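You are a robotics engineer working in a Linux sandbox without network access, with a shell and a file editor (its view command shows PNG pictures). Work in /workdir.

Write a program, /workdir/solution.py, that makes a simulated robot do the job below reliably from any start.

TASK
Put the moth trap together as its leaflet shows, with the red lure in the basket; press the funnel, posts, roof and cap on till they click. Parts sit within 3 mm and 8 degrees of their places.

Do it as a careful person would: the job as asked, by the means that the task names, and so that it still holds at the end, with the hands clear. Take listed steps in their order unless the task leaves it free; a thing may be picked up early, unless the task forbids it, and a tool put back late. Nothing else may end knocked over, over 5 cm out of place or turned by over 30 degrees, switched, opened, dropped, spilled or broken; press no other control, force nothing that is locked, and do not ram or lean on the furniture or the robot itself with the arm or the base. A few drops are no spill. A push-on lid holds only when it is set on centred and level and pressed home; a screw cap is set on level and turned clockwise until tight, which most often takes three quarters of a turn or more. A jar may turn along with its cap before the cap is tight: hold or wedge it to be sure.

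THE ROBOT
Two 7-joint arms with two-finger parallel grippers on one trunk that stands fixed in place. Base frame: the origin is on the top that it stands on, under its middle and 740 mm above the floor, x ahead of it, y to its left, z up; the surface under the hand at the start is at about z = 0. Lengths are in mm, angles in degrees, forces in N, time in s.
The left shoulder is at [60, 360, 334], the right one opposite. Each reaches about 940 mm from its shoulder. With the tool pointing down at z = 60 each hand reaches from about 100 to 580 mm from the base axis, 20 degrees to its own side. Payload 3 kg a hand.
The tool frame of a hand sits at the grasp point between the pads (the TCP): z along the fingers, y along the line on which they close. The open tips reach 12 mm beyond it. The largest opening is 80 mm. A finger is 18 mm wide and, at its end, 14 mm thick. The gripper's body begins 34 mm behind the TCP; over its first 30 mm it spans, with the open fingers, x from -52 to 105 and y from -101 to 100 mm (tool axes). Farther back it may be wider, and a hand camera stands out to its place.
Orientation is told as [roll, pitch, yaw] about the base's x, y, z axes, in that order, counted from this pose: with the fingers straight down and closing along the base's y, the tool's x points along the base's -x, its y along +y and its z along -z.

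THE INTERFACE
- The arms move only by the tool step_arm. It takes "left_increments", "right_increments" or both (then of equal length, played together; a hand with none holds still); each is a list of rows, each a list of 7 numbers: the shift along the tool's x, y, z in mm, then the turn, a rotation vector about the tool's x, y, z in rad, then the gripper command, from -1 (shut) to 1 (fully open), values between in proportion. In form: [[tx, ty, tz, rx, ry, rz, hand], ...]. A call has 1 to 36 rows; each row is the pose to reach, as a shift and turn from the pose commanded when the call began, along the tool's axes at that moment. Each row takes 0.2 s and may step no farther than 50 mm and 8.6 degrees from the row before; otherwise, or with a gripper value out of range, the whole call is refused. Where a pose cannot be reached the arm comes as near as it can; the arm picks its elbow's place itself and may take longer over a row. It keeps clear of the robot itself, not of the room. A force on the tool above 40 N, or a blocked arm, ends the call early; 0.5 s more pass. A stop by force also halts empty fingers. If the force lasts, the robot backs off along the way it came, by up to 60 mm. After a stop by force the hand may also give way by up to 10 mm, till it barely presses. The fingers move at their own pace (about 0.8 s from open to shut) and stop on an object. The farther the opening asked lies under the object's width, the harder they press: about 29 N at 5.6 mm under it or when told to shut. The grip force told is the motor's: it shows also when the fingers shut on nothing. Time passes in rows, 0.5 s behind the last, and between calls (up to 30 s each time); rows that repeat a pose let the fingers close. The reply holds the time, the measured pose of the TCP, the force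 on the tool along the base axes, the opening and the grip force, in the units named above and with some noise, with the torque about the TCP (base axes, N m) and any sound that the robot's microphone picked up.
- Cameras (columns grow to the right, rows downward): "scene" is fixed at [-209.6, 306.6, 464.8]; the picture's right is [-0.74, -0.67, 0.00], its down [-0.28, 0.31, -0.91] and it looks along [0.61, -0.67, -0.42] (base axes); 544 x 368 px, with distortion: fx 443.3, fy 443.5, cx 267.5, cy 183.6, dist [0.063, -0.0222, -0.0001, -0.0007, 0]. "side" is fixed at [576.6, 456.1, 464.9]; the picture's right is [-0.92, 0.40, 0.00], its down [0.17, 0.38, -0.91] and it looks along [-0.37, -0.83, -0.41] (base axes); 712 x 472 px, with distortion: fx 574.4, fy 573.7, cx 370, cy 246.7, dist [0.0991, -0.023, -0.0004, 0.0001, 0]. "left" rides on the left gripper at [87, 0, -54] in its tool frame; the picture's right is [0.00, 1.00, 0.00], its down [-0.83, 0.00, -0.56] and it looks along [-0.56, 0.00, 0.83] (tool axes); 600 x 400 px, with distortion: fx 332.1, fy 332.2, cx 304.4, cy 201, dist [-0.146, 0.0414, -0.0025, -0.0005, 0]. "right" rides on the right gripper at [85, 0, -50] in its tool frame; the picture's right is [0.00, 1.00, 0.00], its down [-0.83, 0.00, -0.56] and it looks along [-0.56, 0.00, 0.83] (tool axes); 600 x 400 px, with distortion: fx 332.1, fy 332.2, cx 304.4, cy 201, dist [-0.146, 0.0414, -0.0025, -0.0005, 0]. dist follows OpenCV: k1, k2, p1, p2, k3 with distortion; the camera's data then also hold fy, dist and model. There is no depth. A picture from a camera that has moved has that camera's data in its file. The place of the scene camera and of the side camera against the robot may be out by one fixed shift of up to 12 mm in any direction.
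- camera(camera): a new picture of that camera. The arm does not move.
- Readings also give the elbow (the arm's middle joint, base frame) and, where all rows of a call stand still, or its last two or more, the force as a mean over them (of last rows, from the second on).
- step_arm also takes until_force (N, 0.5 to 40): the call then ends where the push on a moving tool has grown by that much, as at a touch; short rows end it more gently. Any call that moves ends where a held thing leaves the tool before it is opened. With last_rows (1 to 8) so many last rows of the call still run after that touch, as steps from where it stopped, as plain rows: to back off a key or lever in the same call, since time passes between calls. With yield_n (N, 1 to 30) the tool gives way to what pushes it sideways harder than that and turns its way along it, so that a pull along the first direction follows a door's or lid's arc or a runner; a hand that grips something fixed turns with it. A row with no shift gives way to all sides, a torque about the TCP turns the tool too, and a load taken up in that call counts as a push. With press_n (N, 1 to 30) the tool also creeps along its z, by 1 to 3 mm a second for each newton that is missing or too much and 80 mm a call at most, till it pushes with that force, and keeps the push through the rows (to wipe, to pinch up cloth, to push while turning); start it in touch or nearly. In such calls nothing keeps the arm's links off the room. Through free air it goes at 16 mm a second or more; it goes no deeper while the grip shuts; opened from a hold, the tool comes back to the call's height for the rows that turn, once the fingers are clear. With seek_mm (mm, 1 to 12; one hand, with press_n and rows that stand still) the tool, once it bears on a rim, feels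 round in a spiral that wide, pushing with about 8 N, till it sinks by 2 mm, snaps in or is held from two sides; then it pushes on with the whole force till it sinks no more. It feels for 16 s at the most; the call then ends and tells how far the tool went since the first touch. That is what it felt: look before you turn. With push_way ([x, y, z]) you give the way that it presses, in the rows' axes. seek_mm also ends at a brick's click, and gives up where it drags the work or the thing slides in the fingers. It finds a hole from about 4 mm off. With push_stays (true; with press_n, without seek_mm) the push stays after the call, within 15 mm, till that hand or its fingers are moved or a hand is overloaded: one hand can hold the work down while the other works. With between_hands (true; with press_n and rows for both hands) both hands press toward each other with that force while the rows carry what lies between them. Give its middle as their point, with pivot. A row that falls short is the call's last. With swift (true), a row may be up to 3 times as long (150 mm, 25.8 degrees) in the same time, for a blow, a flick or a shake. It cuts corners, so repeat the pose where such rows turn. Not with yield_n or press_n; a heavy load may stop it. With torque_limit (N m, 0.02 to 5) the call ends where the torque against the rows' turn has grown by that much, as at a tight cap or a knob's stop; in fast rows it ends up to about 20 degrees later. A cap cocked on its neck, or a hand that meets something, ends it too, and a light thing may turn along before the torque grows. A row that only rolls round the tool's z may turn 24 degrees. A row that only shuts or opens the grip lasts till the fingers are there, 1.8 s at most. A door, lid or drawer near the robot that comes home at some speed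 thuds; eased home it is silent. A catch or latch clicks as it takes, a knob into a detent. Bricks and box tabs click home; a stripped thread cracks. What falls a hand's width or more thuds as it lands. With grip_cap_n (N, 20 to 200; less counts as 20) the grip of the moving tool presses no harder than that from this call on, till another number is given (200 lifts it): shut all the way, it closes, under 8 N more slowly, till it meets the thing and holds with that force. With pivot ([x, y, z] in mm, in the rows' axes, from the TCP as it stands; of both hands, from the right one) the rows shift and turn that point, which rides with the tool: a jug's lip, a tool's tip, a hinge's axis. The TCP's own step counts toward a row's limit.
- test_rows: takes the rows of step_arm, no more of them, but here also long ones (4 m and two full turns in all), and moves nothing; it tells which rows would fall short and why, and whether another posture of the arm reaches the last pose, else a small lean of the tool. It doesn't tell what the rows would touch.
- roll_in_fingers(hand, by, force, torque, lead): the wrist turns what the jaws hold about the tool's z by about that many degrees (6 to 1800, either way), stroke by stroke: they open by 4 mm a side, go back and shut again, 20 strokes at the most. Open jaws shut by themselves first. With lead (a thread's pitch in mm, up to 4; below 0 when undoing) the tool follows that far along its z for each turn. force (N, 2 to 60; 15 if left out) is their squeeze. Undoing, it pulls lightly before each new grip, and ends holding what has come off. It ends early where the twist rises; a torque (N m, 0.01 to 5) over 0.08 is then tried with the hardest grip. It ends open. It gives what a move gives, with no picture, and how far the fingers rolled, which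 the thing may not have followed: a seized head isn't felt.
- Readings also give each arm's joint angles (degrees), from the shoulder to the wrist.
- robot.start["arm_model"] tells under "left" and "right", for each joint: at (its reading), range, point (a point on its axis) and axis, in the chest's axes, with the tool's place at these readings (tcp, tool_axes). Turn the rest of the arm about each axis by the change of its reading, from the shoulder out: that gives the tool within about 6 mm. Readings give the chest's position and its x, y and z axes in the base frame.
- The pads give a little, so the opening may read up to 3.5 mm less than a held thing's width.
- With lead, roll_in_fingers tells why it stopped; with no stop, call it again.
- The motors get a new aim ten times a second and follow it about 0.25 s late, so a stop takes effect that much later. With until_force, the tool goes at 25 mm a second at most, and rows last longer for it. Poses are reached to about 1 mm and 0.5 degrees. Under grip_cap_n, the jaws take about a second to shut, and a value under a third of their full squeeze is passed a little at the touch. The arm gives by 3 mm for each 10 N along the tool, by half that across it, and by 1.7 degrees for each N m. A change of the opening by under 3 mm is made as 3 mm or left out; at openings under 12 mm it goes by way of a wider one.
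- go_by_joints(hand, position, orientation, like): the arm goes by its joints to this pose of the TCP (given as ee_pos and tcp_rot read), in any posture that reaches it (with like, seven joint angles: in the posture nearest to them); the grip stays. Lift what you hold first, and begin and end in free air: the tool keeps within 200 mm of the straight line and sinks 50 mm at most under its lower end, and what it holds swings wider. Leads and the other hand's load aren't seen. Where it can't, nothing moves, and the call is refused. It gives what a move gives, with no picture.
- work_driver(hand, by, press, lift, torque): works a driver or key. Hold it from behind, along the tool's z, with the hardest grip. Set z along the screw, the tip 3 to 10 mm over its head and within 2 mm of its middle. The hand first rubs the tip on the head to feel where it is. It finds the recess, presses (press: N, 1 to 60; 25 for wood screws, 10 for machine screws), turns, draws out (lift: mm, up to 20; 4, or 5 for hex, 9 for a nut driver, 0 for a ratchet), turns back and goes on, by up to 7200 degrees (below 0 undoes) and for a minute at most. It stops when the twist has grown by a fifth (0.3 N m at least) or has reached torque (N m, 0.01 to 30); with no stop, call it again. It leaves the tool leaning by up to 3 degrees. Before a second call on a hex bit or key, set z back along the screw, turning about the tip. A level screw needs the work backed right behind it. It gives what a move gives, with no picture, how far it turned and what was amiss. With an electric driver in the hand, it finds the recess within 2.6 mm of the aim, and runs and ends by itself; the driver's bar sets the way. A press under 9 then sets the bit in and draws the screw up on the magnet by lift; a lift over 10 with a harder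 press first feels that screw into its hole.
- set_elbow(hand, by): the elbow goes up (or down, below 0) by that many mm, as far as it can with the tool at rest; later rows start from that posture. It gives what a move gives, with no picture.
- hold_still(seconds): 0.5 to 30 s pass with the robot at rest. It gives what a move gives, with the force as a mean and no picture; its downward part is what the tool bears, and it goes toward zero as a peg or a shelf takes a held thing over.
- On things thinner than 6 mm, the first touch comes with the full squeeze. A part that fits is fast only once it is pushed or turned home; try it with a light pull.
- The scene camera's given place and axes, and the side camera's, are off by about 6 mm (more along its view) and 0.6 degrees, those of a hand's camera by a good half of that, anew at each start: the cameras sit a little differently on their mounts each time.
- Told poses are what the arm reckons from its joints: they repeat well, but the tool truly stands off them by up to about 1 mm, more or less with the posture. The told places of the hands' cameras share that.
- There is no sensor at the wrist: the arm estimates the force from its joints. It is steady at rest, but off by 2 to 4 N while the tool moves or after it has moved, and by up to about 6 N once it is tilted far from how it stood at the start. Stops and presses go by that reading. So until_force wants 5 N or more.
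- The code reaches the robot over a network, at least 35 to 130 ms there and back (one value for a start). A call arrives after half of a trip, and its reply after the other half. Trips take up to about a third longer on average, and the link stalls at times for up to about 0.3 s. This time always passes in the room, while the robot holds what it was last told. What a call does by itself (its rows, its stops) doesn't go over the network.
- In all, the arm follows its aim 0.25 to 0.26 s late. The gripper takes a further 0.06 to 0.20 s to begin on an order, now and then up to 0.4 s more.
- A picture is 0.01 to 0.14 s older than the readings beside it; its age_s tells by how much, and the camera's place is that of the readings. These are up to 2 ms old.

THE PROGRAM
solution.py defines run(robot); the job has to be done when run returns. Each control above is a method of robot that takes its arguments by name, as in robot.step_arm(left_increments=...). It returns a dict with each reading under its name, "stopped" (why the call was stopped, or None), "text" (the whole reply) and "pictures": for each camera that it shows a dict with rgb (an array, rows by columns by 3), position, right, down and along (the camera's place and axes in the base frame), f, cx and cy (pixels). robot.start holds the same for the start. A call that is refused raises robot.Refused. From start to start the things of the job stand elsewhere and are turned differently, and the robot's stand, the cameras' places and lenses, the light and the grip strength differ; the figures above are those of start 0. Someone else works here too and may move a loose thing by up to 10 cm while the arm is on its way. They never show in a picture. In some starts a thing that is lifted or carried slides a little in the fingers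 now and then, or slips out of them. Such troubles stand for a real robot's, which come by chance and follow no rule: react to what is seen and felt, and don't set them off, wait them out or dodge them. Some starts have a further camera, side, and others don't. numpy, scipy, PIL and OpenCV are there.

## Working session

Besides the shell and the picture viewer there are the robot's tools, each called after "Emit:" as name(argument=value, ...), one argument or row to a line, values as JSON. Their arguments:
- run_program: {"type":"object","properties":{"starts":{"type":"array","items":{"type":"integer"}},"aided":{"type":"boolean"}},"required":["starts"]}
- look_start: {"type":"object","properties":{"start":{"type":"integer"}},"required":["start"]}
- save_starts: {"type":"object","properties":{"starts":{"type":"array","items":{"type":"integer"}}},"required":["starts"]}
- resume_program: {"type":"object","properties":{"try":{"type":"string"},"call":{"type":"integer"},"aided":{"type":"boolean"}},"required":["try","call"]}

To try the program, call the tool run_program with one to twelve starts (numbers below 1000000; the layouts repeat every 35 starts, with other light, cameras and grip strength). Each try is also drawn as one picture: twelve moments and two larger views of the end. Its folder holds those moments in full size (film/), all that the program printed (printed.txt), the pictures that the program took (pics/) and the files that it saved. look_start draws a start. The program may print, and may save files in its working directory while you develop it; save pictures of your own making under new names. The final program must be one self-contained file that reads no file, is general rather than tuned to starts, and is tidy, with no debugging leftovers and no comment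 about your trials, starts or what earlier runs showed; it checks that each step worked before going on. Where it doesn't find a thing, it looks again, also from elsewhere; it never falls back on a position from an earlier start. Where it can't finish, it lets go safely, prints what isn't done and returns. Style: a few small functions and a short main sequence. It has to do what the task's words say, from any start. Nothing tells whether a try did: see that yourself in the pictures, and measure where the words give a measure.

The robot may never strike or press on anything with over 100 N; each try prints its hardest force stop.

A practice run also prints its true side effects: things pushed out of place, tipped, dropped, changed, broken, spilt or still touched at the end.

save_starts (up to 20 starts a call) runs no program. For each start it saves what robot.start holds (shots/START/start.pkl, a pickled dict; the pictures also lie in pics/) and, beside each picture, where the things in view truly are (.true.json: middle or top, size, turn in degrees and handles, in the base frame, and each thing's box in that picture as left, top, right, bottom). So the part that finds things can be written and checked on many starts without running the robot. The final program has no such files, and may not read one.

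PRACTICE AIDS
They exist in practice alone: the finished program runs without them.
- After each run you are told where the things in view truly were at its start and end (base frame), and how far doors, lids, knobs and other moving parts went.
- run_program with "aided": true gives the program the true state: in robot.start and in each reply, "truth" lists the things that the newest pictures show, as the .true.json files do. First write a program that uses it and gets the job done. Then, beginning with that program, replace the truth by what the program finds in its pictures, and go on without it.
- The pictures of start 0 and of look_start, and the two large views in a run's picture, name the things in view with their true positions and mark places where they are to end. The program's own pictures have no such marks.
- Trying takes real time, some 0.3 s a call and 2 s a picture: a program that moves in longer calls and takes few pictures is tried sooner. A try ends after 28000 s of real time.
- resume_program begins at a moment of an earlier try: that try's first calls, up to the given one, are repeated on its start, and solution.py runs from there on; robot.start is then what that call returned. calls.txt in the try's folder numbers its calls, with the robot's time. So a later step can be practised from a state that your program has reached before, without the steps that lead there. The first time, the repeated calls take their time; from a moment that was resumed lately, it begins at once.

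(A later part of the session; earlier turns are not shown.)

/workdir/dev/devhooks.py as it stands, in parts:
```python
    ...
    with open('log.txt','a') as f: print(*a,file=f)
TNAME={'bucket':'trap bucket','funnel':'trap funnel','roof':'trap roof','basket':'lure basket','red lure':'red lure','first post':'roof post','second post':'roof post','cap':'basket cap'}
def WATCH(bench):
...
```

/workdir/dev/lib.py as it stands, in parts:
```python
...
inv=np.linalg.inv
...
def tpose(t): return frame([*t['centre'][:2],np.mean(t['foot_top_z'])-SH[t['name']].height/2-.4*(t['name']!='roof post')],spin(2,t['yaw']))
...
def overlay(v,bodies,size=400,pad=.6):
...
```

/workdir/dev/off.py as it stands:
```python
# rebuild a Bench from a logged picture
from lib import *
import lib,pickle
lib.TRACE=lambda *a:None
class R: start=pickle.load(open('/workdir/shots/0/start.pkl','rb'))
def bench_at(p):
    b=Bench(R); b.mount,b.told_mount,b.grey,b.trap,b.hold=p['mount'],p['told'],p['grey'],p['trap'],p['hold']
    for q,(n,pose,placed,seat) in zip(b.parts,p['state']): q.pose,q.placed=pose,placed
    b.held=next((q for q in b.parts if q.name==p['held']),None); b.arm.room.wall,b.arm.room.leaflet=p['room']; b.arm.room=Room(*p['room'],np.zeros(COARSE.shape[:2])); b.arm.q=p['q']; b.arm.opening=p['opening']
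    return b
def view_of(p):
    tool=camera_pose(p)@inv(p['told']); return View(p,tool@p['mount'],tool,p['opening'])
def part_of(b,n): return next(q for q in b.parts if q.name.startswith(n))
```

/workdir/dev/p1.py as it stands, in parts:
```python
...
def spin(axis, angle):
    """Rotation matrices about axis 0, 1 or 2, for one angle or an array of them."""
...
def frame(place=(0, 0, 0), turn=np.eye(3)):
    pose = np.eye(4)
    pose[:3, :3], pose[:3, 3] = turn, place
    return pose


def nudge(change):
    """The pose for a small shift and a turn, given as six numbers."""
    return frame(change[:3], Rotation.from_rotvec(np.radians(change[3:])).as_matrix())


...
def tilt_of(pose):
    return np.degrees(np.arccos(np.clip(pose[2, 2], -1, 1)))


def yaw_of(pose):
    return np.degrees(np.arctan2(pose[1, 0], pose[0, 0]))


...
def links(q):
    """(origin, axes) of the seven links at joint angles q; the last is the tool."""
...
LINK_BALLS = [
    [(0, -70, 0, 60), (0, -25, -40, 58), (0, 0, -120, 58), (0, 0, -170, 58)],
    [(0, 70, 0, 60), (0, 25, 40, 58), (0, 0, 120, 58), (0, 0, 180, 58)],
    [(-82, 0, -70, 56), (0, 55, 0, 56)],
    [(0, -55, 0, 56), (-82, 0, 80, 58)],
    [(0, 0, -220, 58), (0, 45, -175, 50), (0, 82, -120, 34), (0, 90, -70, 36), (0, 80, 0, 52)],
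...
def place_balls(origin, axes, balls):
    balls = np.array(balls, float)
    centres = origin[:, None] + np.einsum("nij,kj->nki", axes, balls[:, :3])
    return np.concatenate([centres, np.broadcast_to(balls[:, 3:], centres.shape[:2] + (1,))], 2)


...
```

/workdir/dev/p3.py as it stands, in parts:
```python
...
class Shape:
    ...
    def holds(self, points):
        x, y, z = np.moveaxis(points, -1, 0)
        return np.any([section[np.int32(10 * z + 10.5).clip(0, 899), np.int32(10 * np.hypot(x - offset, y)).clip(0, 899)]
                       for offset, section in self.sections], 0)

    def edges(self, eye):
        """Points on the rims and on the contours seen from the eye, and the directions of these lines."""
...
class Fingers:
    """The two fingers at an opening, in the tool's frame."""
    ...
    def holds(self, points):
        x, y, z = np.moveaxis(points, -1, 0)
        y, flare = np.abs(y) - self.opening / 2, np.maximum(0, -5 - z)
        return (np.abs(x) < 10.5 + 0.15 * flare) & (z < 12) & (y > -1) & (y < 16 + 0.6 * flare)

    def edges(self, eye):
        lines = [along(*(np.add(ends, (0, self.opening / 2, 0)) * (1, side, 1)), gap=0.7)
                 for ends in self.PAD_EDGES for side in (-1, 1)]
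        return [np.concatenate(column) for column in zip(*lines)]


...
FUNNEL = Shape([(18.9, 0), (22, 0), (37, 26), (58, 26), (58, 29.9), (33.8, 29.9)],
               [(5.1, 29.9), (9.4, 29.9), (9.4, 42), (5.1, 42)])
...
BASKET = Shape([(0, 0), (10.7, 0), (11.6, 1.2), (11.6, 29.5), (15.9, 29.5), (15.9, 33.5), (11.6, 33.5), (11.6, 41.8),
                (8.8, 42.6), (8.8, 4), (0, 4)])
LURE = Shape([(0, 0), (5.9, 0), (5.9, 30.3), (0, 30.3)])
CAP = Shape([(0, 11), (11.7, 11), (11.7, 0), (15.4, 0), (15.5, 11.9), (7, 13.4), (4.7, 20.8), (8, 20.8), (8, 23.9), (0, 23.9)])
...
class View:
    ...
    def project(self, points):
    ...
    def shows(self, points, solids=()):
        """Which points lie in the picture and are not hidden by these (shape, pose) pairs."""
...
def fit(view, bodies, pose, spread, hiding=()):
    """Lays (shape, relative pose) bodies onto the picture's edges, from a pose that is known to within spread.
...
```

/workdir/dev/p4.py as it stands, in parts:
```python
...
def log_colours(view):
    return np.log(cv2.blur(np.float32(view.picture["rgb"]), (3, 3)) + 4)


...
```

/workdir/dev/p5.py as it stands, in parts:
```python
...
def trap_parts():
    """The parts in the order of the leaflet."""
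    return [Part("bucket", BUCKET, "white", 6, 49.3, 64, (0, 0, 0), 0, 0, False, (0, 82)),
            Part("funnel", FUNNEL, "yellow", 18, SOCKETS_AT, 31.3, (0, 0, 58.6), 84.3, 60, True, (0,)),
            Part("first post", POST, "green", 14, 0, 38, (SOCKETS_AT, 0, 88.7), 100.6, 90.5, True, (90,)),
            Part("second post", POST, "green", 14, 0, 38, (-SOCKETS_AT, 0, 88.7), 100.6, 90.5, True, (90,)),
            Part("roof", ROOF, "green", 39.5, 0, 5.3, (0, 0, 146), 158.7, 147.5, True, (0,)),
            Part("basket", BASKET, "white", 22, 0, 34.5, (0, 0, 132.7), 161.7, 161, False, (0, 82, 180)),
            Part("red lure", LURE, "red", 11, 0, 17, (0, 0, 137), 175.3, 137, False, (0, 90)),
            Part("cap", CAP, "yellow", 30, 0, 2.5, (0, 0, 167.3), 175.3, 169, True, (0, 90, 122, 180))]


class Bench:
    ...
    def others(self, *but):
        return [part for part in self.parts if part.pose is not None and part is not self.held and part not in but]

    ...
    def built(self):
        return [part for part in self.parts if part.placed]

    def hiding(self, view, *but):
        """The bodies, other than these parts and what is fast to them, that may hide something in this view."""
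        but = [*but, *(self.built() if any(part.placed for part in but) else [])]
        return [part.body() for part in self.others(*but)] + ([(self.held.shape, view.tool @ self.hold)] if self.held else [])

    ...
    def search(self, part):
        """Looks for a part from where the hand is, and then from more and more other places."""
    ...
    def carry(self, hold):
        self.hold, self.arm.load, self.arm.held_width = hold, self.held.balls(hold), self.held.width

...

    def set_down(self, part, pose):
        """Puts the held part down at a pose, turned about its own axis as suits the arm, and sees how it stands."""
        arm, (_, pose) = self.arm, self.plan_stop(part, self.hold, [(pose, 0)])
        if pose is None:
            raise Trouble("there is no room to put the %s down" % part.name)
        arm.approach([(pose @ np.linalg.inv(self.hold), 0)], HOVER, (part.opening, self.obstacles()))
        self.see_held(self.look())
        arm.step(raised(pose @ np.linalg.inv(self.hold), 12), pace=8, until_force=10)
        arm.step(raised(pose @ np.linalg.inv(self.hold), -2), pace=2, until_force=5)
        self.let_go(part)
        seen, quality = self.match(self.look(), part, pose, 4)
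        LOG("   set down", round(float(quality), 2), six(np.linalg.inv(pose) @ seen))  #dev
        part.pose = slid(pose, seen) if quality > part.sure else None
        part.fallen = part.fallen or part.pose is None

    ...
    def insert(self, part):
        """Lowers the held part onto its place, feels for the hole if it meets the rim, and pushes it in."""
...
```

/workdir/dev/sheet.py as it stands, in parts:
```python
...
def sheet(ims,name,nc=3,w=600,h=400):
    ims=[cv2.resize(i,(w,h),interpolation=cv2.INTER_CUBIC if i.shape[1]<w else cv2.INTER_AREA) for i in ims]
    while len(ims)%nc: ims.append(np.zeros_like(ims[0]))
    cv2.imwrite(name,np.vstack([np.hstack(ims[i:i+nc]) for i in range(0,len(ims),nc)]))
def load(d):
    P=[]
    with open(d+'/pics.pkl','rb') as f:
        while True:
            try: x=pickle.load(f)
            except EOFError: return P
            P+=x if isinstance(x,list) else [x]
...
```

```bash
cd /workdir && cat dev/sheet.py; cat > dev/t17.py <<'E'
from off import *
ims=[]
for run,idx in (('015_start124',(43,44,45,47)),('015_start131',(43,46,47)),):
    P=load('runs/'+run)
    for i in idx:
        p=P[i]; b=bench_at(p); v=view_of(p); t=[t for t in p['truth'] if t['name']=='lure basket'][0]
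        q=part_of(b,'basket'); T=v.tool@b.hold if b.held else q.pose
        ims.append(overlay(v,[(BASKET,T)],400,1.0))
sheet(ims,'v/a.png',4,400,400)
E
python3 dev/t17.py
```

```text
import cv2,numpy as np,pickle,sys,glob
def sheet(ims,name,nc=3,w=600,h=400):
    ims=[cv2.resize(i,(w,h),interpolation=cv2.INTER_CUBIC if i.shape[1]<w else cv2.INTER_AREA) for i in ims]
    while len(ims)%nc: ims.append(np.zeros_like(ims[0]))
    cv2.imwrite(name,np.vstack([np.hstack(ims[i:i+nc]) for i in range(0,len(ims),nc)]))
def load(d):
    P=[]
    with open(d+'/pics.pkl','rb') as f:
        while True:
            try: x=pickle.load(f)
            except EOFError: return P
            P+=x if isinstance(x,list) else [x]
if __name__=='__main__':
    d=sorted(glob.glob('runs/*'))[-1] if sys.argv[1]=='-' else glob.glob('runs/'+sys.argv[1])[0]
    P=load(d)
    idx=eval(sys.argv[2]); nc=int(sys.argv[3]) if len(sys.argv)>3 else 3
    w=int(sys.argv[4]) if len(sys.argv)>4 else 540
    ims=[(P[i]['rgb'][::-1,::-1,::-1] if P[i]['rgb'].shape[1]==600 else P[i]['rgb'][:,:,::-1]).copy() for i in idx]
    for i,im in zip(idx,ims): cv2.putText(im,str(i),(5,390),0,.8,(0,0,255),2)
    sheet(ims,'v/a.png',nc,w,w*2//3)
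```

View /workdir/v/a.png

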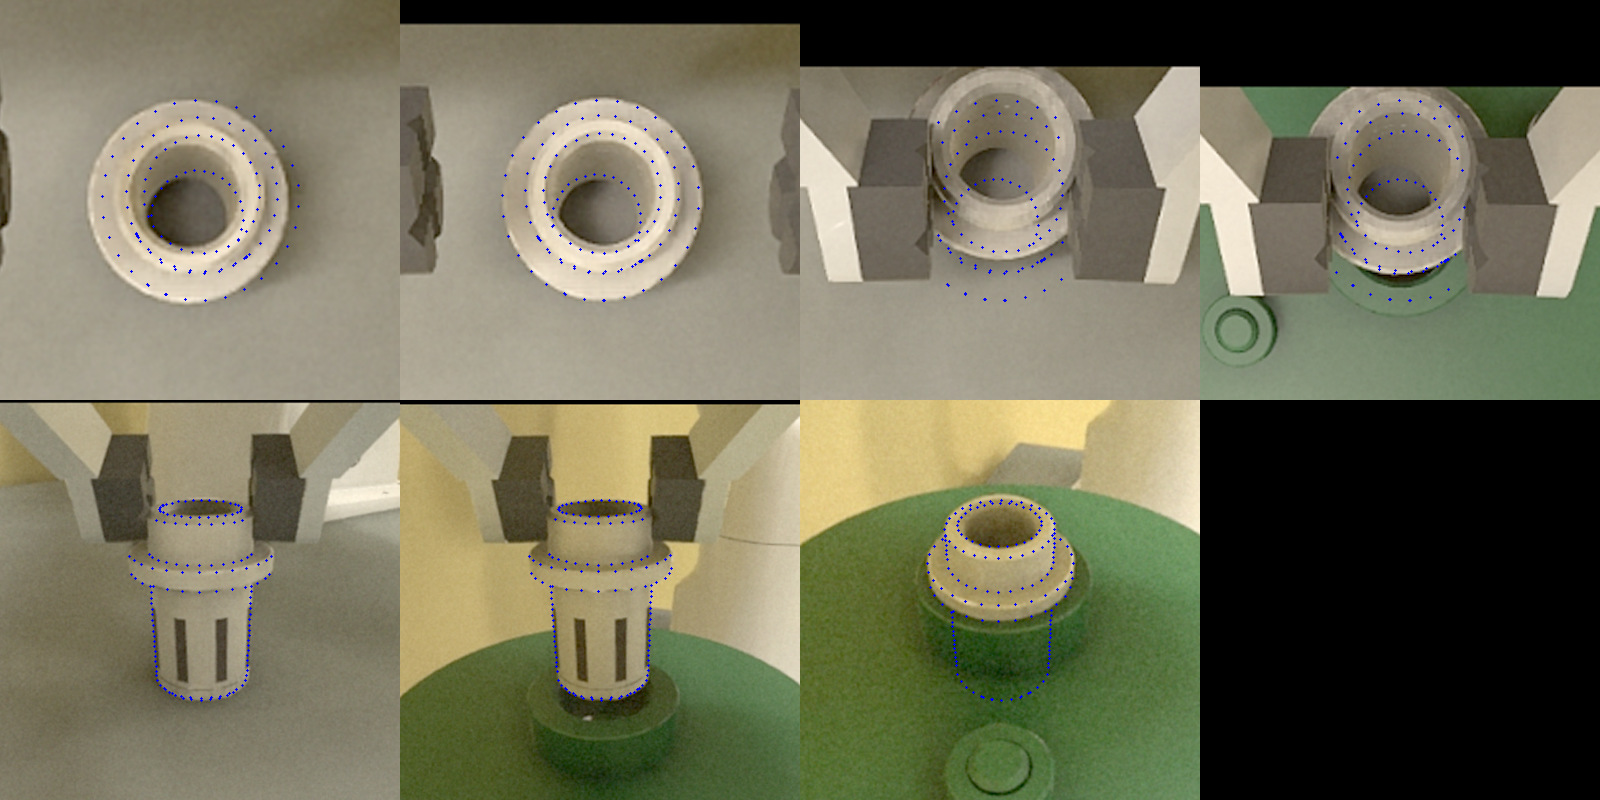

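```bash
cd /workdir && grep -n "leant\|stopped\|blocked" runs/015_start1*/log.txt | grep -v "seek\|went since" | cut -c1-300; tail -5 runs/015_start130/log.txt | cut -c1-250;  tail -12 runs/015_start128/log.txt | cut -c1-250; cat > dev/t17.py <<'E'
from off import *
ims=[]
def cols(v,b,shape,T,hid):
    pts=np.random.default_rng(0).uniform((-1,-1,0),1,(6000,3))*(shape.radius,shape.radius,shape.height); pts=carry(T,pts[shape.holds(pts)][:300])
    px=np.int32(v.project(pts[v.shows(pts,[(Fingers(v.opening),v.tool),*hid])])); r,l,bl=(log_colours(v)-b.grey)[px[:,1],px[:,0]].T
    return len(px),np.percentile(r-l,(15,50,85)),np.percentile(bl-l,(15,50,85)),np.percentile(l,(15,50,85))
for run in sorted(glob.glob('runs/015*')):
    P=load(run)
    for i,p in enumerate(P):
        if p['tag'].startswith('look<height_over'):
            b=bench_at(p); v=view_of(p)
            if len(b.built())==5:
                t=[t for t in p['truth'] if t['name']=='lure basket'][0]; q=part_of(b,'basket')
                print(run,i,'basket',*cols(v,b,BASKET,tpose(t),b.hiding(v,q))); ims.append(overlay(v,[(BASKET,tpose(t))],400,1.0))
            if len(b.built())==7:
                t=[t for t in p['truth'] if t['name']=='basket cap'][0]; q=part_of(b,'cap')
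                print(run,i,'cap',*cols(v,b,CAP,tpose(t),b.hiding(v,q)))
            if len(b.built())==1:
                t=[t for t in p['truth'] if t['name']=='trap funnel'][0]; q=part_of(b,'funnel')
                print(run,i,'funnel',*cols(v,b,FUNNEL,tpose(t),b.hiding(v,q)))
P=load('runs/015_start130')
for i in (50,51,52,56):
    p=P[i]; b=bench_at(p); v=view_of(p); q=part_of(b,'red'); T=v.tool@b.hold if b.held else q.pose
    ims.append(overlay(v,[(LURE,T)],400,2.0))
sheet(ims,'v/a.png',4,400,400)
E
python3 dev/t17.py
```

```text
runs/015_start128/log.txt:452:   568.6 swing<travel<look_round [ 495.7 -360.2  352.9] [-0.1 55.2 -0.1] F [ 0.  -2.7  0.1] o 44.3 g 0.1 [ -5  16   5  96  -1 123   1] the right wrist leant on something, up to 34 N hardest press of base, trunk or arm so far: 33 N stopped (right hand): the arm was block
runs/015_start130/log.txt:347:   318.0 swing<travel<look_round [ 507.4 -357.6  349.5] [ 0.3 55.4  0.1] F [-0.8  1.1  0.1] o 32.5 g 0.0 [ -3  19   4  93   0 124   1] the right wrist leant on something, up to 32 N stopped (right hand): the arm was blocked (hand on something outside); the commanded pos
runs/015_start130/log.txt:349:   320.4 swing<travel<approach [ 399.6 -399.7  379.7] [ 0.2 40.   0. ] F [0.5 0.6 0.4] o 32.5 g 0.1 [ -6 -11   1 123  -3 108  -5] the right wrist leant on something, up to 5 N
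     pic 66 t473
   316.7 swing<travel<look_round [ 475.7 -288.7  338.7] [ 9.8 59.6  5.1] F [-0.7  0.2 -1.7] o 32.5 g 0.1 [  2  17   2 100  10 123   6]
   318.0 swing<travel<look_round [ 507.4 -357.6  349.5] [ 0.3 55.4  0.1] F [-0.8  1.1  0.1] o 32.5 g 0.0 [ -3  19   4  93   0 124   1] the right wrist leant on something, up to 32 N stopped (right hand): the arm was blocked (hand on something outside
   choose 3 gap, dex [126.0, 0.55] [ -8. -11.   3. 123.  -3. 108.  -5.]
   320.4 swing<travel<approach [ 399.6 -399.7  379.7] [ 0.2 40.   0. ] F [0.5 0.6 0.4] o 32.5 g 0.1 [ -6 -11   1 123  -3 108  -5] the right wrist leant on something, up to 5 N
   549.5 swing<travel<look_round [339.9 -99.3 379.5] [-0.2 41.8 19.8] F [-0.7  0.2 -1.1] o 44.3 g 0.0 [ 39  -4  -2 116  11 109  16]
     pic 112 t763
   550.9 swing<travel<look_round [ 430.7 -220.1  380. ] [-0.2 25.1  0. ] F [-0.7 -0.5 -0.5] o 44.3 g 0.2 [ 18 -13  -1 123   7  94  16]
     pic 113 t764
   552.2 swing<travel<look_round [ 330.1 -299.2  339.9] [ 0. 50.  0.] F [ 0.7 -1.2  0.4] o 44.3 g 0.1 [  8 -14   0 134   6 110   7]
     pic 114 t765
   553.5 swing<travel<look_round [ 400.  -400.3  380.1] [ 0.1 40.2  0. ] F [-1.7 -0.5 -1.6] o 44.3 g 0.1 [ -8 -11   3 123  -3 108  -5]
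     pic 115 t766
   spot basket [(0.27, 518, -42, 43, 180), (0.25, 542, 202, 12, 82), (0.25, 454, 191, 12, 82), (0.24, 526, -76, 43, 180), (0.24, 526, 169, 43, 180)]
   568.6 swing<travel<look_round [ 495.7 -360.2  352.9] [-0.1 55.2 -0.1] F [ 0.  -2.7  0.1] o 44.3 g 0.1 [ -5  16   5  96  -1 123   1] the right wrist leant on something, up to 34 N hardest press of base, trunk or arm so far: 33 N stopped (right hand
   choose 3 gap, dex [24.0, 0.55] [ -8. -11.   3. 123.  -3. 108.  -5.]
   570.2 swing<travel<approach [ 400.4 -399.5  379.9] [ 0.2 39.9  0. ] F [-1.  -1.7 -1.3] o 44.3 g 0.1 [ -8 -11   3 123  -3 108  -5] hardest press of base, trunk or arm so far: 33 N
```

View /workdir/v/a.png

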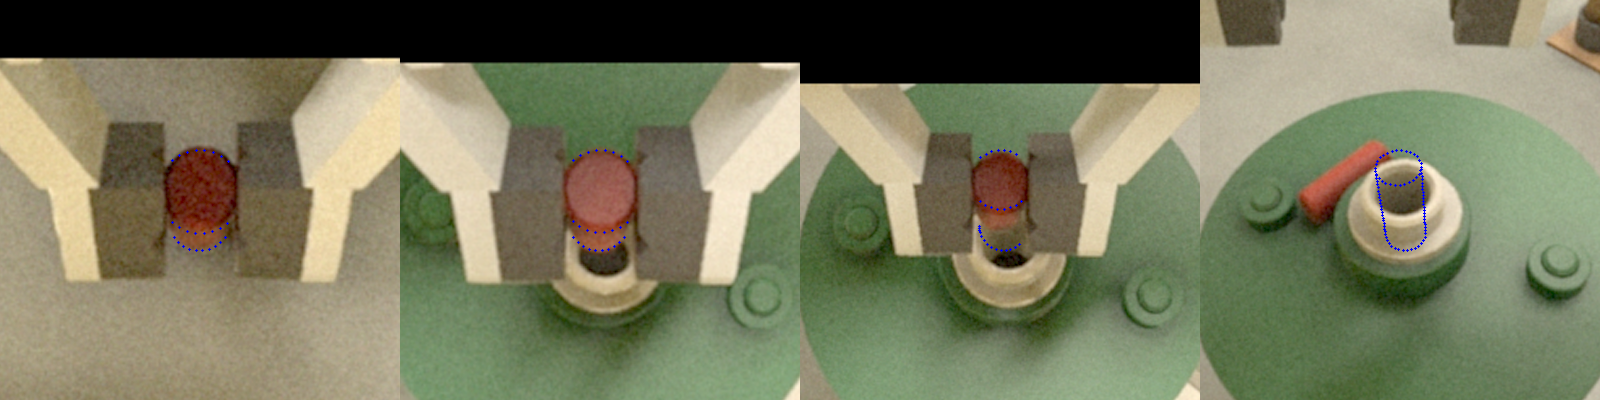

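```bash
cd /workdir && ls runs/015_start128/film | head -20; python3 - <<'E'
import cv2,glob
import sys; sys.path.insert(0,'dev')
from sheet import *
f=sorted(glob.glob('runs/015_start128/film/*'))
ims=[cv2.imread(x) for x in (f[-3],f[-2],f[-1],'start0/pics/000_scene.png')]
sheet(ims,'v/a.png',2,800,540)
P=load('runs/015_start128'); print([p['tag'] for p in P[50:57]])
E
```

```text
00_0s.png
01_28s.png
02_50s.png
03_75s.png
04_101s.png
05_131s.png
06_165s.png
07_205s.png
08_257s.png
09_346s.png
10_449s.png
11_570s.png
['close_in<reach_round<take', 'take<mount_part<persist', 'bring<insert<mount_part', 'insert<mount_part<persist', 'insert<mount_part<persist', 'height_over_seat<mount_part<persist', 'search<reach_round<take']
```

View /workdir/v/a.png

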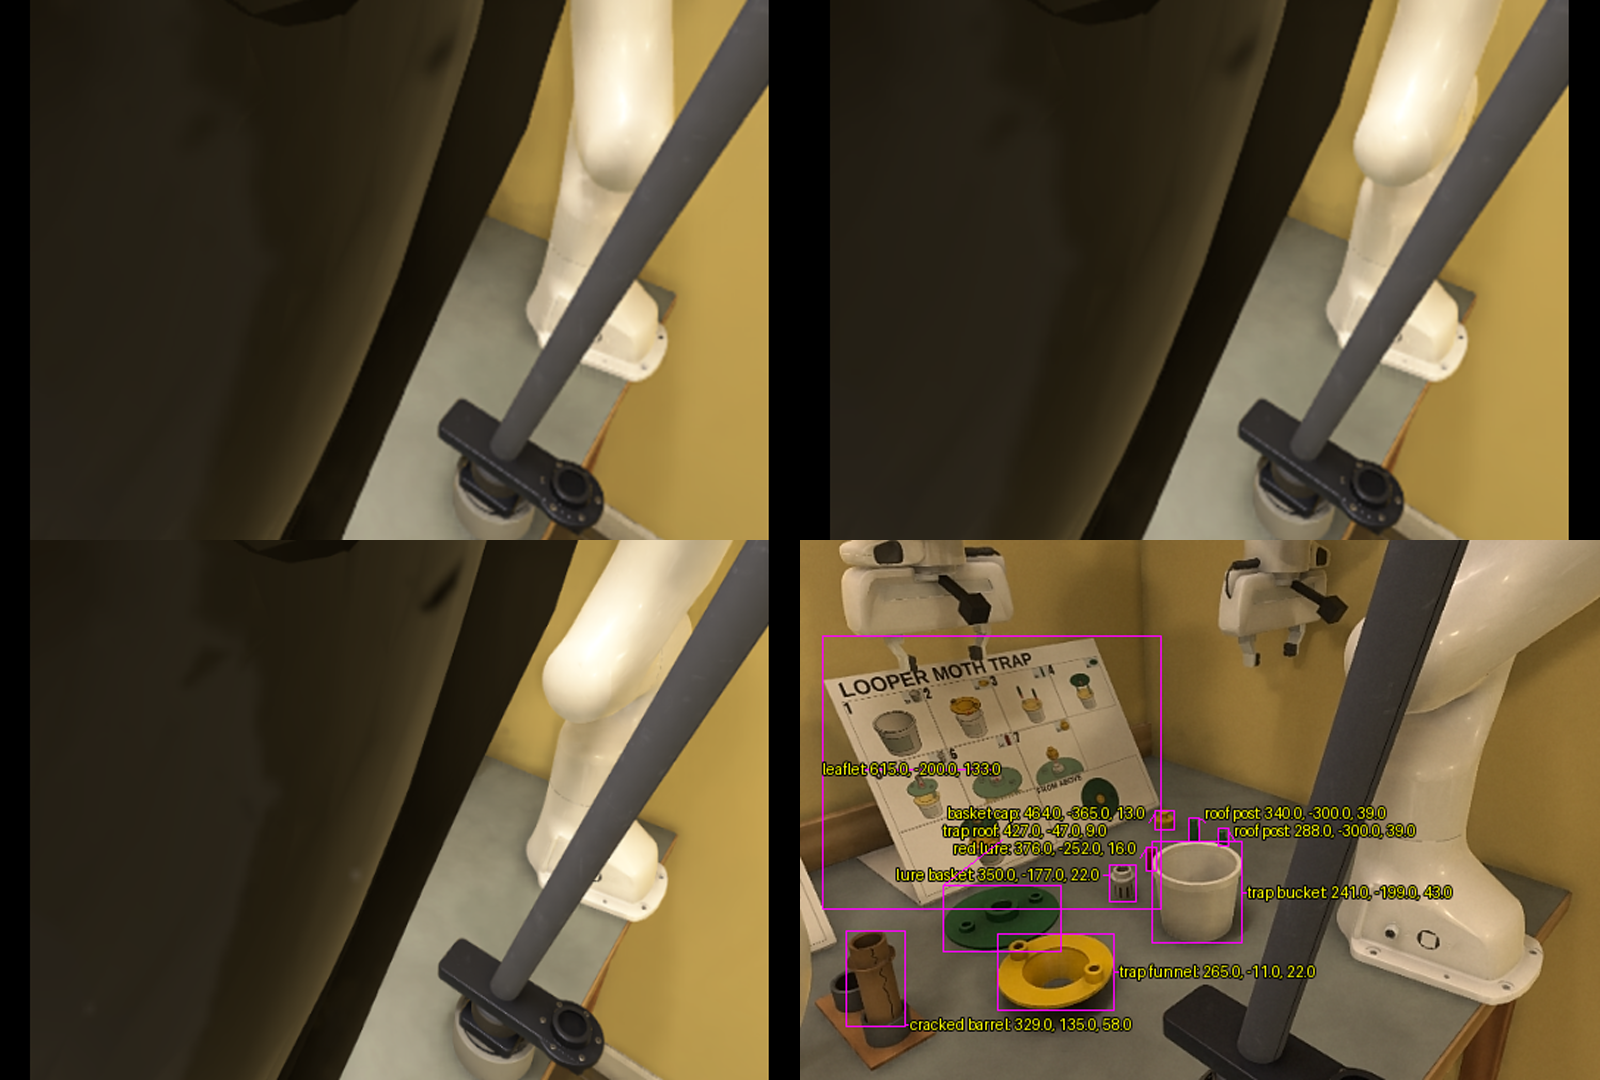

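```bash
cd /workdir && cat > dev/t17.py <<'E'
from off import *
import re
def maxx(q):
    ch=links(np.array([q],float)); B=np.concatenate([place_balls(*l,b) for l,b in zip(ch,LINK_BALLS)][2:],1)[0]; k=(B[:,0]+B[:,3]).argmax(); return (B[k,0]+B[k,3]).round(),B[k].round()
print(maxx([-5,16,5,96,-1,123,1]),maxx([-3,19,4,93,0,124,1]))
for run in sorted(glob.glob('runs/01[35]*')):
    t=open(run+'/log.txt').read(); lf=float(re.search(r'room \S+ (\S+)',t).group(1))
    qs=[np.array(m.split(),float) for m in re.findall(r' g \S+ \[([^\]]*)\]',t)]
    xs=[maxx(q)[0] for q in qs]; print(run,lf,max(xs[:12]),max(xs[12:]))
def cols(v,b,shape,T,hid):
    pts=np.random.default_rng(0).uniform((-1,-1,0),1,(6000,3))*(shape.radius,shape.radius,shape.height); pts=carry(T,pts[shape.holds(pts)][:300])
    px=np.int32(v.project(pts[v.shows(pts,[(Fingers(v.opening),v.tool),*hid])])); r,l,bl=(log_colours(v)-b.grey)[px[:,1],px[:,0]].T
    return len(px),np.percentile(r-l,(15,50,85)),np.percentile(bl-l,(15,50,85)),np.percentile(l,(15,50,85))
for run in sorted(glob.glob('runs/015*')):
    P=load(run)
    for i,p in enumerate(P):
        if p['tag'].startswith('height_over'):
            b=bench_at(p); v=view_of(p)
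            for n,name,tn in ((5,'basket','lure basket'),(7,'cap','basket cap'),(1,'funnel','trap funnel'),(4,'roof','trap roof')):
                if len(b.built())==n:
                    t=[t for t in p['truth'] if t['name']==tn][0]; q=part_of(b,name)
                    print(run[-3:],i,name,*cols(v,b,q.shape,tpose(t),b.hiding(v,q)))
E
python3 dev/t17.py | sort -k3,3 -s
```

```text
runs/013_start112 471.0 603.0 563.0
runs/013_start113 519.0 603.0 562.0
runs/013_start114 525.0 603.0 563.0
runs/013_start115 519.0 603.0 579.0
runs/013_start116 525.0 603.0 540.0
runs/013_start117 525.0 603.0 580.0
runs/013_start118 522.0 603.0 581.0
runs/013_start119 522.0 603.0 577.0
runs/013_start120 522.0 603.0 608.0
runs/013_start121 522.0 603.0 569.0
runs/013_start122 468.0 603.0 579.0
runs/013_start123 522.0 603.0 594.0
runs/015_start124 522.0 603.0 646.0
runs/015_start125 519.0 603.0 576.0
runs/015_start126 513.0 603.0 564.0
runs/015_start127 525.0 603.0 580.0
runs/015_start128 525.0 603.0 738.0
runs/015_start129 525.0 603.0 560.0
runs/015_start130 519.0 603.0 752.0
runs/015_start131 519.0 603.0 640.0
(np.float64(738.0), array([ 688., -366.,  493.,   50.])) (np.float64(752.0), array([ 702., -355.,  483.,   50.]))
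124 49 basket 277 [0.04 0.06 0.09] [-0.08  0.03  0.07] [-0.53  0.12  0.33]
125 49 basket 247 [0.08 0.12 0.14] [-0.4  -0.26 -0.11] [-1.17 -0.36 -0.13]
126 47 basket 234 [0.07 0.09 0.12] [-0.29 -0.16 -0.09] [-0.57 -0.12  0.19]
127 47 basket 283 [0.06 0.07 0.1 ] [-0.21 -0.07 -0.01] [-0.57  0.03  0.25]
128 55 basket 228 [0.14 0.15 0.17] [-0.43 -0.35 -0.23] [-0.59 -0.38 -0.07]
129 47 basket 229 [0.07 0.09 0.11] [-0.24 -0.13 -0.08] [-0.29  0.08  0.34]
130 47 basket 261 [0.04 0.06 0.1 ] [-0.22 -0.05  0.02] [-0.78  0.09  0.24]
131 47 basket 167 [0.09 0.12 0.14] [-0.49 -0.37 -0.21] [-0.98 -0.29 -0.07]
125 63 cap 289 [0.23 0.27 0.28] [-2.5  -2.06 -1.37] [-0.32 -0.06  0.07]
126 61 cap 291 [0.19 0.22 0.25] [-2.2  -1.47 -0.86] [0.11 0.33 0.47]
127 61 cap 296 [0.22 0.24 0.27] [-2.12 -1.45 -0.96] [0.02 0.15 0.26]
129 61 cap 292 [0.23 0.26 0.3 ] [-2.32 -1.92 -1.22] [-0.05  0.14  0.32]
124 19 funnel 300 [0.29 0.31 0.35] [-2.34 -2.03 -1.58] [-0.57 -0.15 -0.01]
125 19 funnel 300 [0.27 0.3  0.32] [-2.45 -2.17 -1.74] [-0.44 -0.21  0.07]
126 17 funnel 296 [0.22 0.3  0.33] [-2.66 -1.62 -1.1 ] [-0.22 -0.07  0.3 ]
127 17 funnel 290 [0.25 0.28 0.32] [-2.65 -2.02 -1.44] [-0.34  0.04  0.18]
128 25 funnel 291 [0.26 0.33 0.38] [-2.29 -1.71 -0.8 ] [-0.51 -0.12  0.19]
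129 17 funnel 300 [0.22 0.29 0.33] [-2.44 -1.98 -1.47] [-0.21  0.05  0.37]
130 17 funnel 288 [0.2  0.24 0.29] [-2.65 -1.79 -1.33] [-0.09  0.11  0.46]
131 17 funnel 298 [0.24 0.3  0.35] [-2.2  -1.79 -0.95] [-0.59 -0.25  0.17]
124 42 roof 294 [-0.45 -0.37 -0.27] [-0.72 -0.37 -0.16] [-0.88 -0.45 -0.06]
125 42 roof 294 [-0.5  -0.41 -0.31] [-0.82 -0.5  -0.24] [-1.02 -0.62 -0.15]
126 40 roof 286 [-0.5  -0.42 -0.33] [-0.71 -0.46 -0.17] [-0.75 -0.52 -0.13]
127 40 roof 293 [-0.51 -0.39 -0.28] [-0.61 -0.32 -0.12] [-0.8  -0.4   0.05]
128 48 roof 289 [-0.41 -0.31 -0.25] [-0.84 -0.66 -0.31] [-0.94 -0.74 -0.29]
129 40 roof 287 [-0.51 -0.41 -0.34] [-0.65 -0.3  -0.19] [-0.71 -0.42 -0.15]
130 40 roof 292 [-0.53 -0.44 -0.31] [-0.68 -0.35 -0.15] [-0.89 -0.56 -0.13]
131 40 roof 288 [-0.48 -0.41 -0.31] [-0.85 -0.51 -0.25] [-1.24 -0.72 -0.24]
```

```bash
cd /workdir
cat > dev/t18.py <<'E'
from off import *
import pickle,sys
from multiprocessing import Pool
TN={'bucket':'trap bucket','funnel':'trap funnel','roof':'trap roof','basket':'lure basket','red lure':'red lure','first post':'roof post','second post':'roof post','cap':'basket cap'}
def count(v,shape,T,hid):
    P=carry(T,shape.edges(carry(inv(T),v.eye[:3,3]))[0]); return v.shows(P,[(Fingers(v.opening),v.tool),*hid,(shape,T)]).sum()
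def job(run):
    out=[]; P=load(run); hold0=None; k=0
    for i,p in enumerate(P):
        if not p['held']: hold0=None; continue
        if hold0 is None: hold0=p['hold']; k=0
        k+=1
        if k>3 or not p['tag'].startswith(('bring','insert','set_down','carry','place')): continue
        b=bench_at(p); v=view_of(p); sh=b.held.shape; T0=v.tool@hold0
        ts=[t for t in p['truth'] if t['name']==TN[p['held']]]
        if not ts: continue
        c=carry(T0,(0,0,sh.height/2+.4)); t=min(ts,key=lambda t:np.linalg.norm(c-t['centre'])); d=np.array(t['centre'])-c
        pivot=frame(v.tool[:3,3],spin(2,yaw_of(v.tool@frame(turn=spin(2,90))))); hid=[q.body() for q in b.others()]
        for kind,ch in (('none',np.zeros(6)),('slide',(0,0,8,0,0,0)),('turn',(0,0,0,7*(-1)**i,0,0))):
            if kind!='none' and k==3: continue
            body=nudge(np.array(ch,float))@inv(pivot)@T0; res=[]
            for sp in ((0.3, 0.3, 0.3, 0.2, 0.2, 0.3),(0.4, 0.6, 4, 5, 1.5, 1),(0.6, 5, 6, 8, 2, 3)):
                T,q=fit(v,[(sh,body)],pivot,sp,hid); T=T@body
                res.append((q,count(v,sh,T,hid),np.linalg.norm((T-T0)[:2,3]),(T-T0)[2,3],tilt_of(inv(T0)@T)))
            out.append((run[-3:],i,p['held'],kind,round(180-tilt_of(hold0)),np.linalg.norm(d),abs(t['tilt']-tilt_of(T0)),res))
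    return out
if __name__=='__main__':
    cv2.setNumThreads(1)
    with Pool(2) as pool: R=sum(pool.map(job,sorted(glob.glob('runs/01[35]*')),1),[])
    pickle.dump(R,open('v/held.pkl','wb')); print(len(R))
E
time OMP_NUM_THREADS=1 OPENBLAS_NUM_THREADS=1 python3 dev/t18.py
```

```text
974
real	2m5.984s
user	4m1.083s
sys	0m4.100s
```

```bash
cd /workdir && cat > dev/t19.py <<'E'
import pickle,numpy as np,collections
R=pickle.load(open('v/held.pkl','rb'))
print('real slides:',[(r[0],r[1],r[2],round(r[5],1),round(r[6])) for r in R if r[3]=='none' and (r[5]>2.5 or r[6]>3)])
R=[r for r in R if r[5]<2.5 and r[6]<3]
def ev(name,score):
    tab=collections.defaultdict(list)
    for run,i,part,kind,pitch,d,tl,res in R:
        k=int(np.argmax([score(j,*x[:2]) for j,x in enumerate(res)])); q,n,xy,z,t=res[k]
        tab[kind,part.split()[-1]].append(xy>1.5 or abs(z)>3 or t>3)
    print(name)
    for kind in ('none','slide','turn'): print('  ',kind,' '.join('%s %d/%d'%(p,sum(tab[kind,p]),len(tab[kind,p])) for p in ('bucket','funnel','post','roof','basket','lure','cap')))
ev('now',lambda j,q,n:q-(0,.05,.16)[j])
for base in (0,.1,.15):
  for m in ((1,.9,.75),(1,.85,.7),(1,.8,.6)):
    ev('sum %s %s'%(base,m),lambda j,q,n:(q-base)*n*m[j])
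E
python3 dev/t19.py
```

```text
real slides: [('112', 9, 'bucket', np.float64(2.6), 2), ('112', 27, 'first post', np.float64(3.0), 0), ('113', 9, 'bucket', np.float64(3.7), 4), ('115', 9, 'bucket', np.float64(2.6), 4), ('115', 63, 'cap', np.float64(3.0), 1), ('115', 64, 'cap', np.float64(2.7), 1), ('116', 9, 'bucket', np.float64(5.5), 4), ('118', 9, 'bucket', np.float64(3.7), 4), ('118', 84, 'cap', np.float64(6.3), 121), ('118', 85, 'cap', np.float64(6.8), 118), ('118', 86, 'cap', np.float64(6.6), 118), ('119', 9, 'bucket', np.float64(2.6), 3), ('122', 9, 'bucket', np.float64(4.7), 5), ('124', 11, 'bucket', np.float64(3.0), 4), ('124', 46, 'basket', np.float64(5.9), 1), ('124', 47, 'basket', np.float64(6.3), 1), ('124', 48, 'basket', np.float64(5.9), 1), ('125', 11, 'bucket', np.float64(5.8), 7), ('125', 16, 'funnel', np.float64(12.3), 7), ('125', 17, 'funnel', np.float64(12.2), 6), ('125', 18, 'funnel', np.float64(12.5), 6), ('125', 62, 'cap', np.float64(2.6), 1), ('126', 25, 'first post', np.float64(2.8), 0), ('129', 9, 'bucket', np.float64(2.8), 3), ('130', 9, 'bucket', np.float64(4.8), 3)]
now
   none bucket 3/8 funnel 0/57 post 2/118 roof 0/60 basket 0/57 lure 2/48 cap 5/39
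   slide bucket 6/8 funnel 0/38 post 6/79 roof 0/40 basket 3/38 lure 5/32 cap 2/27
   turn bucket 6/8 funnel 0/38 post 1/79 roof 0/40 basket 4/38 lure 5/32 cap 3/27
sum 0 (1, 0.9, 0.75)
   none bucket 4/8 funnel 0/57 post 8/118 roof 0/60 basket 0/57 lure 7/48 cap 5/39
   slide bucket 6/8 funnel 0/38 post 5/79 roof 0/40 basket 3/38 lure 9/32 cap 2/27
   turn bucket 6/8 funnel 0/38 post 3/79 roof 0/40 basket 4/38 lure 10/32 cap 3/27
sum 0 (1, 0.85, 0.7)
   none bucket 3/8 funnel 0/57 post 4/118 roof 0/60 basket 0/57 lure 5/48 cap 5/39
   slide bucket 6/8 funnel 0/38 post 5/79 roof 0/40 basket 3/38 lure 9/32 cap 2/27
   turn bucket 6/8 funnel 0/38 post 3/79 roof 0/40 basket 4/38 lure 10/32 cap 3/27
sum 0 (1, 0.8, 0.6)
   none bucket 3/8 funnel 0/57 post 2/118 roof 0/60 basket 0/57 lure 3/48 cap 5/39
   slide bucket 6/8 funnel 0/38 post 5/79 roof 0/40 basket 3/38 lure 7/32 cap 2/27
   turn bucket 6/8 funnel 0/38 post 2/79 roof 0/40 basket 5/38 lure 6/32 cap 3/27
sum 0.1 (1, 0.9, 0.75)
   none bucket 4/8 funnel 0/57 post 7/118 roof 0/60 basket 1/57 lure 7/48 cap 5/39
   slide bucket 7/8 funnel 0/38 post 5/79 roof 0/40 basket 4/38 lure 9/32 cap 2/27
   turn bucket 6/8 funnel 0/38 post 2/79 roof 0/40 basket 4/38 lure 9/32 cap 3/27
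sum 0.1 (1, 0.85, 0.7)
   none bucket 3/8 funnel 0/57 post 4/118 roof 0/60 basket 0/57 lure 6/48 cap 5/39
   slide bucket 7/8 funnel 0/38 post 5/79 roof 0/40 basket 4/38 lure 9/32 cap 2/27
   turn bucket 6/8 funnel 0/38 post 2/79 roof 0/40 basket 4/38 lure 9/32 cap 3/27
sum 0.1 (1, 0.8, 0.6)
   none bucket 3/8 funnel 0/57 post 3/118 roof 0/60 basket 0/57 lure 3/48 cap 5/39
   slide bucket 6/8 funnel 0/38 post 5/79 roof 0/40 basket 3/38 lure 7/32 cap 2/27
   turn bucket 6/8 funnel 0/38 post 2/79 roof 0/40 basket 4/38 lure 5/32 cap 3/27
sum 0.15 (1, 0.9, 0.75)
   none bucket 4/8 funnel 0/57 post 7/118 roof 0/60 basket 1/57 lure 7/48 cap 5/39
   slide bucket 7/8 funnel 0/38 post 5/79 roof 0/40 basket 5/38 lure 7/32 cap 2/27
   turn bucket 6/8 funnel 0/38 post 2/79 roof 0/40 basket 6/38 lure 9/32 cap 3/27
sum 0.15 (1, 0.85, 0.7)
   none bucket 4/8 funnel 0/57 post 6/118 roof 0/60 basket 0/57 lure 7/48 cap 5/39
   slide bucket 7/8 funnel 0/38 post 5/79 roof 0/40 basket 5/38 lure 7/32 cap 2/27
   turn bucket 6/8 funnel 0/38 post 2/79 roof 0/40 basket 5/38 lure 9/32 cap 3/27
sum 0.15 (1, 0.8, 0.6)
   none bucket 3/8 funnel 0/57 post 4/118 roof 0/60 basket 0/57 lure 4/48 cap 5/39
   slide bucket 6/8 funnel 0/38 post 5/79 roof 0/40 basket 3/38 lure 6/32 cap 2/27
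   turn bucket 6/8 funnel 0/38 post 2/79 roof 0/40 basket 4/38 lure 5/32 cap 3/27
```

```bash
cd /workdir && cat > dev/t19.py <<'E'
import pickle,numpy as np,collections
R=pickle.load(open('v/held.pkl','rb'))
R=[r for r in R if r[5]<2.5 and r[6]<3 and r[2]!='bucket']
for run,i,part,kind,pitch,d,tl,res in R:
    k=int(np.argmax([x[0]-(0,.05,.16)[j] for j,x in enumerate(res)])); q,n,xy,z,t=res[k]
    if xy>1.5 or abs(z)>3 or t>3: print(run,i,part,kind,'pitch',pitch,'d %.1f'%d,'->',k,' | '.join('%.2f n%d xy%.1f z%.1f t%.0f'%tuple(x) for x in res))
print(collections.Counter((r[2].split()[-1],r[4]) for r in R if r[3]=='none'))
E
python3 dev/t19.py | sort -k4,4 -s | cut -c1-200
```

```text
Counter({('post', 24): 60, ('post', 12): 32, ('roof', 0): 30, ('funnel', 12): 24, ('basket', 12): 21, ('cap', 12): 18, ('funnel', 0): 18, ('roof', 12): 18, ('lure', 12): 18, ('post', 36): 17, ('basket
112 55 red lure slide pitch 36 d 0.8 -> 1 0.16 n25 xy1.0 z7.8 t0 | 0.58 n31 xy5.0 z3.2 t7 | 0.59 n31 xy5.2 z4.1 t7
112 55 red lure turn pitch 36 d 0.8 -> 2 0.39 n27 xy3.8 z-0.2 t7 | 0.60 n30 xy4.9 z3.1 t7 | 0.76 n63 xy2.4 z-7.7 t13
118 51 red lure slide pitch 12 d 1.3 -> 1 0.28 n34 xy0.2 z8.4 t0 | 0.66 n46 xy0.6 z0.1 t3 | 0.67 n46 xy0.2 z-0.2 t4
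118 51 red lure turn pitch 12 d 1.3 -> 1 0.50 n47 xy3.5 z-0.2 t7 | 0.71 n51 xy6.0 z-3.7 t11 | 0.70 n51 xy6.2 z-3.8 t11
118 52 red lure slide pitch 12 d 1.2 -> 1 0.34 n36 xy0.2 z7.5 t0 | 0.58 n47 xy0.5 z0.1 t3 | 0.61 n47 xy0.3 z-0.3 t4
118 53 red lure none pitch 12 d 0.9 -> 1 0.44 n48 xy0.1 z-0.0 t0 | 0.53 n46 xy1.1 z0.2 t3 | 0.54 n46 xy0.6 z-0.0 t4
121 47 red lure turn pitch 36 d 0.6 -> 2 0.43 n26 xy3.7 z0.0 t7 | 0.67 n26 xy0.5 z0.8 t1 | 0.80 n61 xy3.6 z-7.6 t11
127 52 red lure slide pitch 36 d 1.2 -> 1 0.25 n26 xy1.4 z7.6 t0 | 0.59 n33 xy6.1 z0.6 t13 | 0.60 n31 xy6.1 z0.4 t14
127 52 red lure turn pitch 36 d 1.2 -> 1 0.30 n26 xy3.7 z0.5 t7 | 0.57 n32 xy6.4 z1.8 t13 | 0.59 n33 xy6.1 z0.6 t13
130 51 red lure none pitch 48 d 0.3 -> 1 0.49 n26 xy0.1 z0.1 t0 | 0.67 n29 xy5.2 z-1.6 t12 | 0.71 n31 xy5.2 z-4.0 t13
130 51 red lure slide pitch 48 d 0.3 -> 1 0.37 n25 xy1.0 z7.5 t0 | 0.72 n30 xy5.1 z-4.0 t13 | 0.71 n31 xy5.1 z-3.6 t13
130 51 red lure turn pitch 48 d 0.3 -> 1 0.44 n16 xy3.6 z0.3 t7 | 0.72 n16 xy7.7 z-10.3 t10 | 0.75 n62 xy6.1 z-10.5 t7
121 53 cap none pitch 12 d 1.0 -> 1 0.41 n90 xy0.5 z0.2 t0 | 0.59 n92 xy0.2 z-0.2 t4 | 0.59 n90 xy0.2 z-0.5 t3
121 54 cap none pitch 12 d 1.2 -> 1 0.42 n90 xy0.6 z0.2 t0 | 0.57 n92 xy0.2 z-0.2 t4 | 0.57 n92 xy0.1 z-0.3 t3
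121 55 cap none pitch 12 d 0.9 -> 1 0.44 n90 xy0.6 z0.3 t0 | 0.54 n91 xy0.2 z-0.2 t3 | 0.55 n91 xy0.4 z-0.4 t3
125 60 cap none pitch 12 d 2.2 -> 0 0.45 n89 xy1.6 z0.8 t0 | 0.48 n89 xy1.5 z0.4 t1 | 0.50 n90 xy2.1 z-0.3 t1
125 61 cap none pitch 12 d 1.7 -> 0 0.44 n89 xy1.5 z0.8 t0 | 0.45 n89 xy1.5 z0.7 t1 | 0.47 n90 xy2.1 z-0.0 t1
112 28 first post none pitch 36 d 1.9 -> 1 0.38 n131 xy0.5 z-0.4 t0 | 0.45 n135 xy2.0 z-2.9 t2 | 0.46 n135 xy2.0 z-3.0 t2
119 31 second post slide pitch 36 d 0.8 -> 1 0.21 n52 xy0.4 z7.9 t0 | 0.40 n50 xy6.2 z7.1 t9 | 0.25 n90 xy7.3 z5.9 t13
122 23 first post slide pitch 24 d 1.1 -> 1 0.27 n66 xy0.2 z7.8 t0 | 0.48 n73 xy2.6 z5.9 t3 | 0.50 n112 xy0.5 z1.2 t0
123 24 first post slide pitch 24 d 0.8 -> 1 0.26 n64 xy0.5 z7.7 t0 | 0.43 n123 xy4.2 z-2.1 t5 | 0.47 n110 xy0.5 z0.8 t0
123 25 first post none pitch 24 d 0.4 -> 1 0.41 n111 xy0.1 z-0.0 t0 | 0.47 n117 xy2.2 z-1.1 t2 | 0.47 n117 xy1.9 z-2.1 t3
128 39 second post slide pitch 24 d 1.6 -> 1 0.28 n61 xy0.2 z8.0 t0 | 0.47 n75 xy1.8 z3.6 t2 | 0.35 n65 xy3.0 z5.8 t8
129 30 second post slide pitch 12 d 0.8 -> 1 0.25 n72 xy0.5 z7.8 t0 | 0.31 n81 xy4.7 z6.3 t5 | 0.32 n78 xy5.8 z8.8 t4
130 24 first post slide pitch 24 d 1.1 -> 1 0.26 n102 xy0.3 z7.8 t0 | 0.47 n137 xy1.8 z-0.8 t3 | 0.49 n136 xy1.4 z-1.1 t4
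130 24 first post turn pitch 24 d 1.1 -> 0 0.47 n114 xy5.7 z1.2 t7 | 0.46 n138 xy2.0 z-0.7 t3 | 0.49 n136 xy1.4 z-1.2 t5
121 39 basket slide pitch 36 d 1.7 -> 1 0.24 n97 xy1.4 z7.8 t0 | 0.39 n100 xy1.9 z1.6 t2 | 0.39 n100 xy1.9 z1.5 t2
121 40 basket slide pitch 36 d 1.5 -> 1 0.24 n97 xy1.3 z7.9 t0 | 0.41 n100 xy2.0 z1.5 t2 | 0.41 n100 xy2.0 z1.5 t2
121 53 cap slide pitch 12 d 1.0 -> 1 0.21 n82 xy0.3 z7.7 t0 | 0.59 n92 xy0.1 z-0.3 t4 | 0.59 n90 xy0.1 z-0.4 t3
121 54 cap slide pitch 12 d 1.2 -> 1 0.22 n81 xy0.5 z7.8 t0 | 0.57 n92 xy0.1 z-0.2 t4 | 0.58 n90 xy0.1 z-0.3 t4
130 44 basket slide pitch 24 d 1.6 -> 1 0.18 n94 xy0.7 z7.6 t0 | 0.39 n98 xy1.6 z2.2 t1 | 0.41 n95 xy1.9 z4.0 t1
114 47 basket turn pitch 48 d 0.8 -> 1 0.28 n93 xy5.1 z0.3 t7 | 0.36 n94 xy3.4 z-2.8 t4 | 0.46 n104 xy3.0 z-7.5 t4
115 49 basket turn pitch 47 d 1.4 -> 1 0.30 n93 xy5.2 z0.4 t7 | 0.49 n105 xy1.7 z0.8 t2 | 0.50 n97 xy0.8 z1.0 t1
121 39 basket turn pitch 36 d 1.7 -> 1 0.26 n103 xy6.1 z0.3 t7 | 0.39 n100 xy1.8 z1.5 t2 | 0.39 n100 xy1.8 z1.3 t2
121 40 basket turn pitch 36 d 1.5 -> 1 0.27 n94 xy5.9 z0.3 t7 | 0.41 n100 xy2.0 z1.5 t2 | 0.41 n100 xy1.9 z1.4 t2
121 53 cap turn pitch 12 d 1.0 -> 1 0.33 n88 xy1.8 z0.4 t7 | 0.58 n91 xy0.1 z-0.2 t4 | 0.59 n90 xy0.2 z-0.4 t3
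121 54 cap turn pitch 12 d 1.2 -> 1 0.43 n93 xy1.8 z0.2 t7 | 0.57 n92 xy0.2 z-0.2 t4 | 0.58 n91 xy0.1 z-0.3 t4
125 60 cap turn pitch 12 d 2.2 -> 1 0.25 n91 xy1.4 z0.6 t7 | 0.49 n89 xy1.5 z0.4 t1 | 0.50 n89 xy2.1 z-0.3 t2
```

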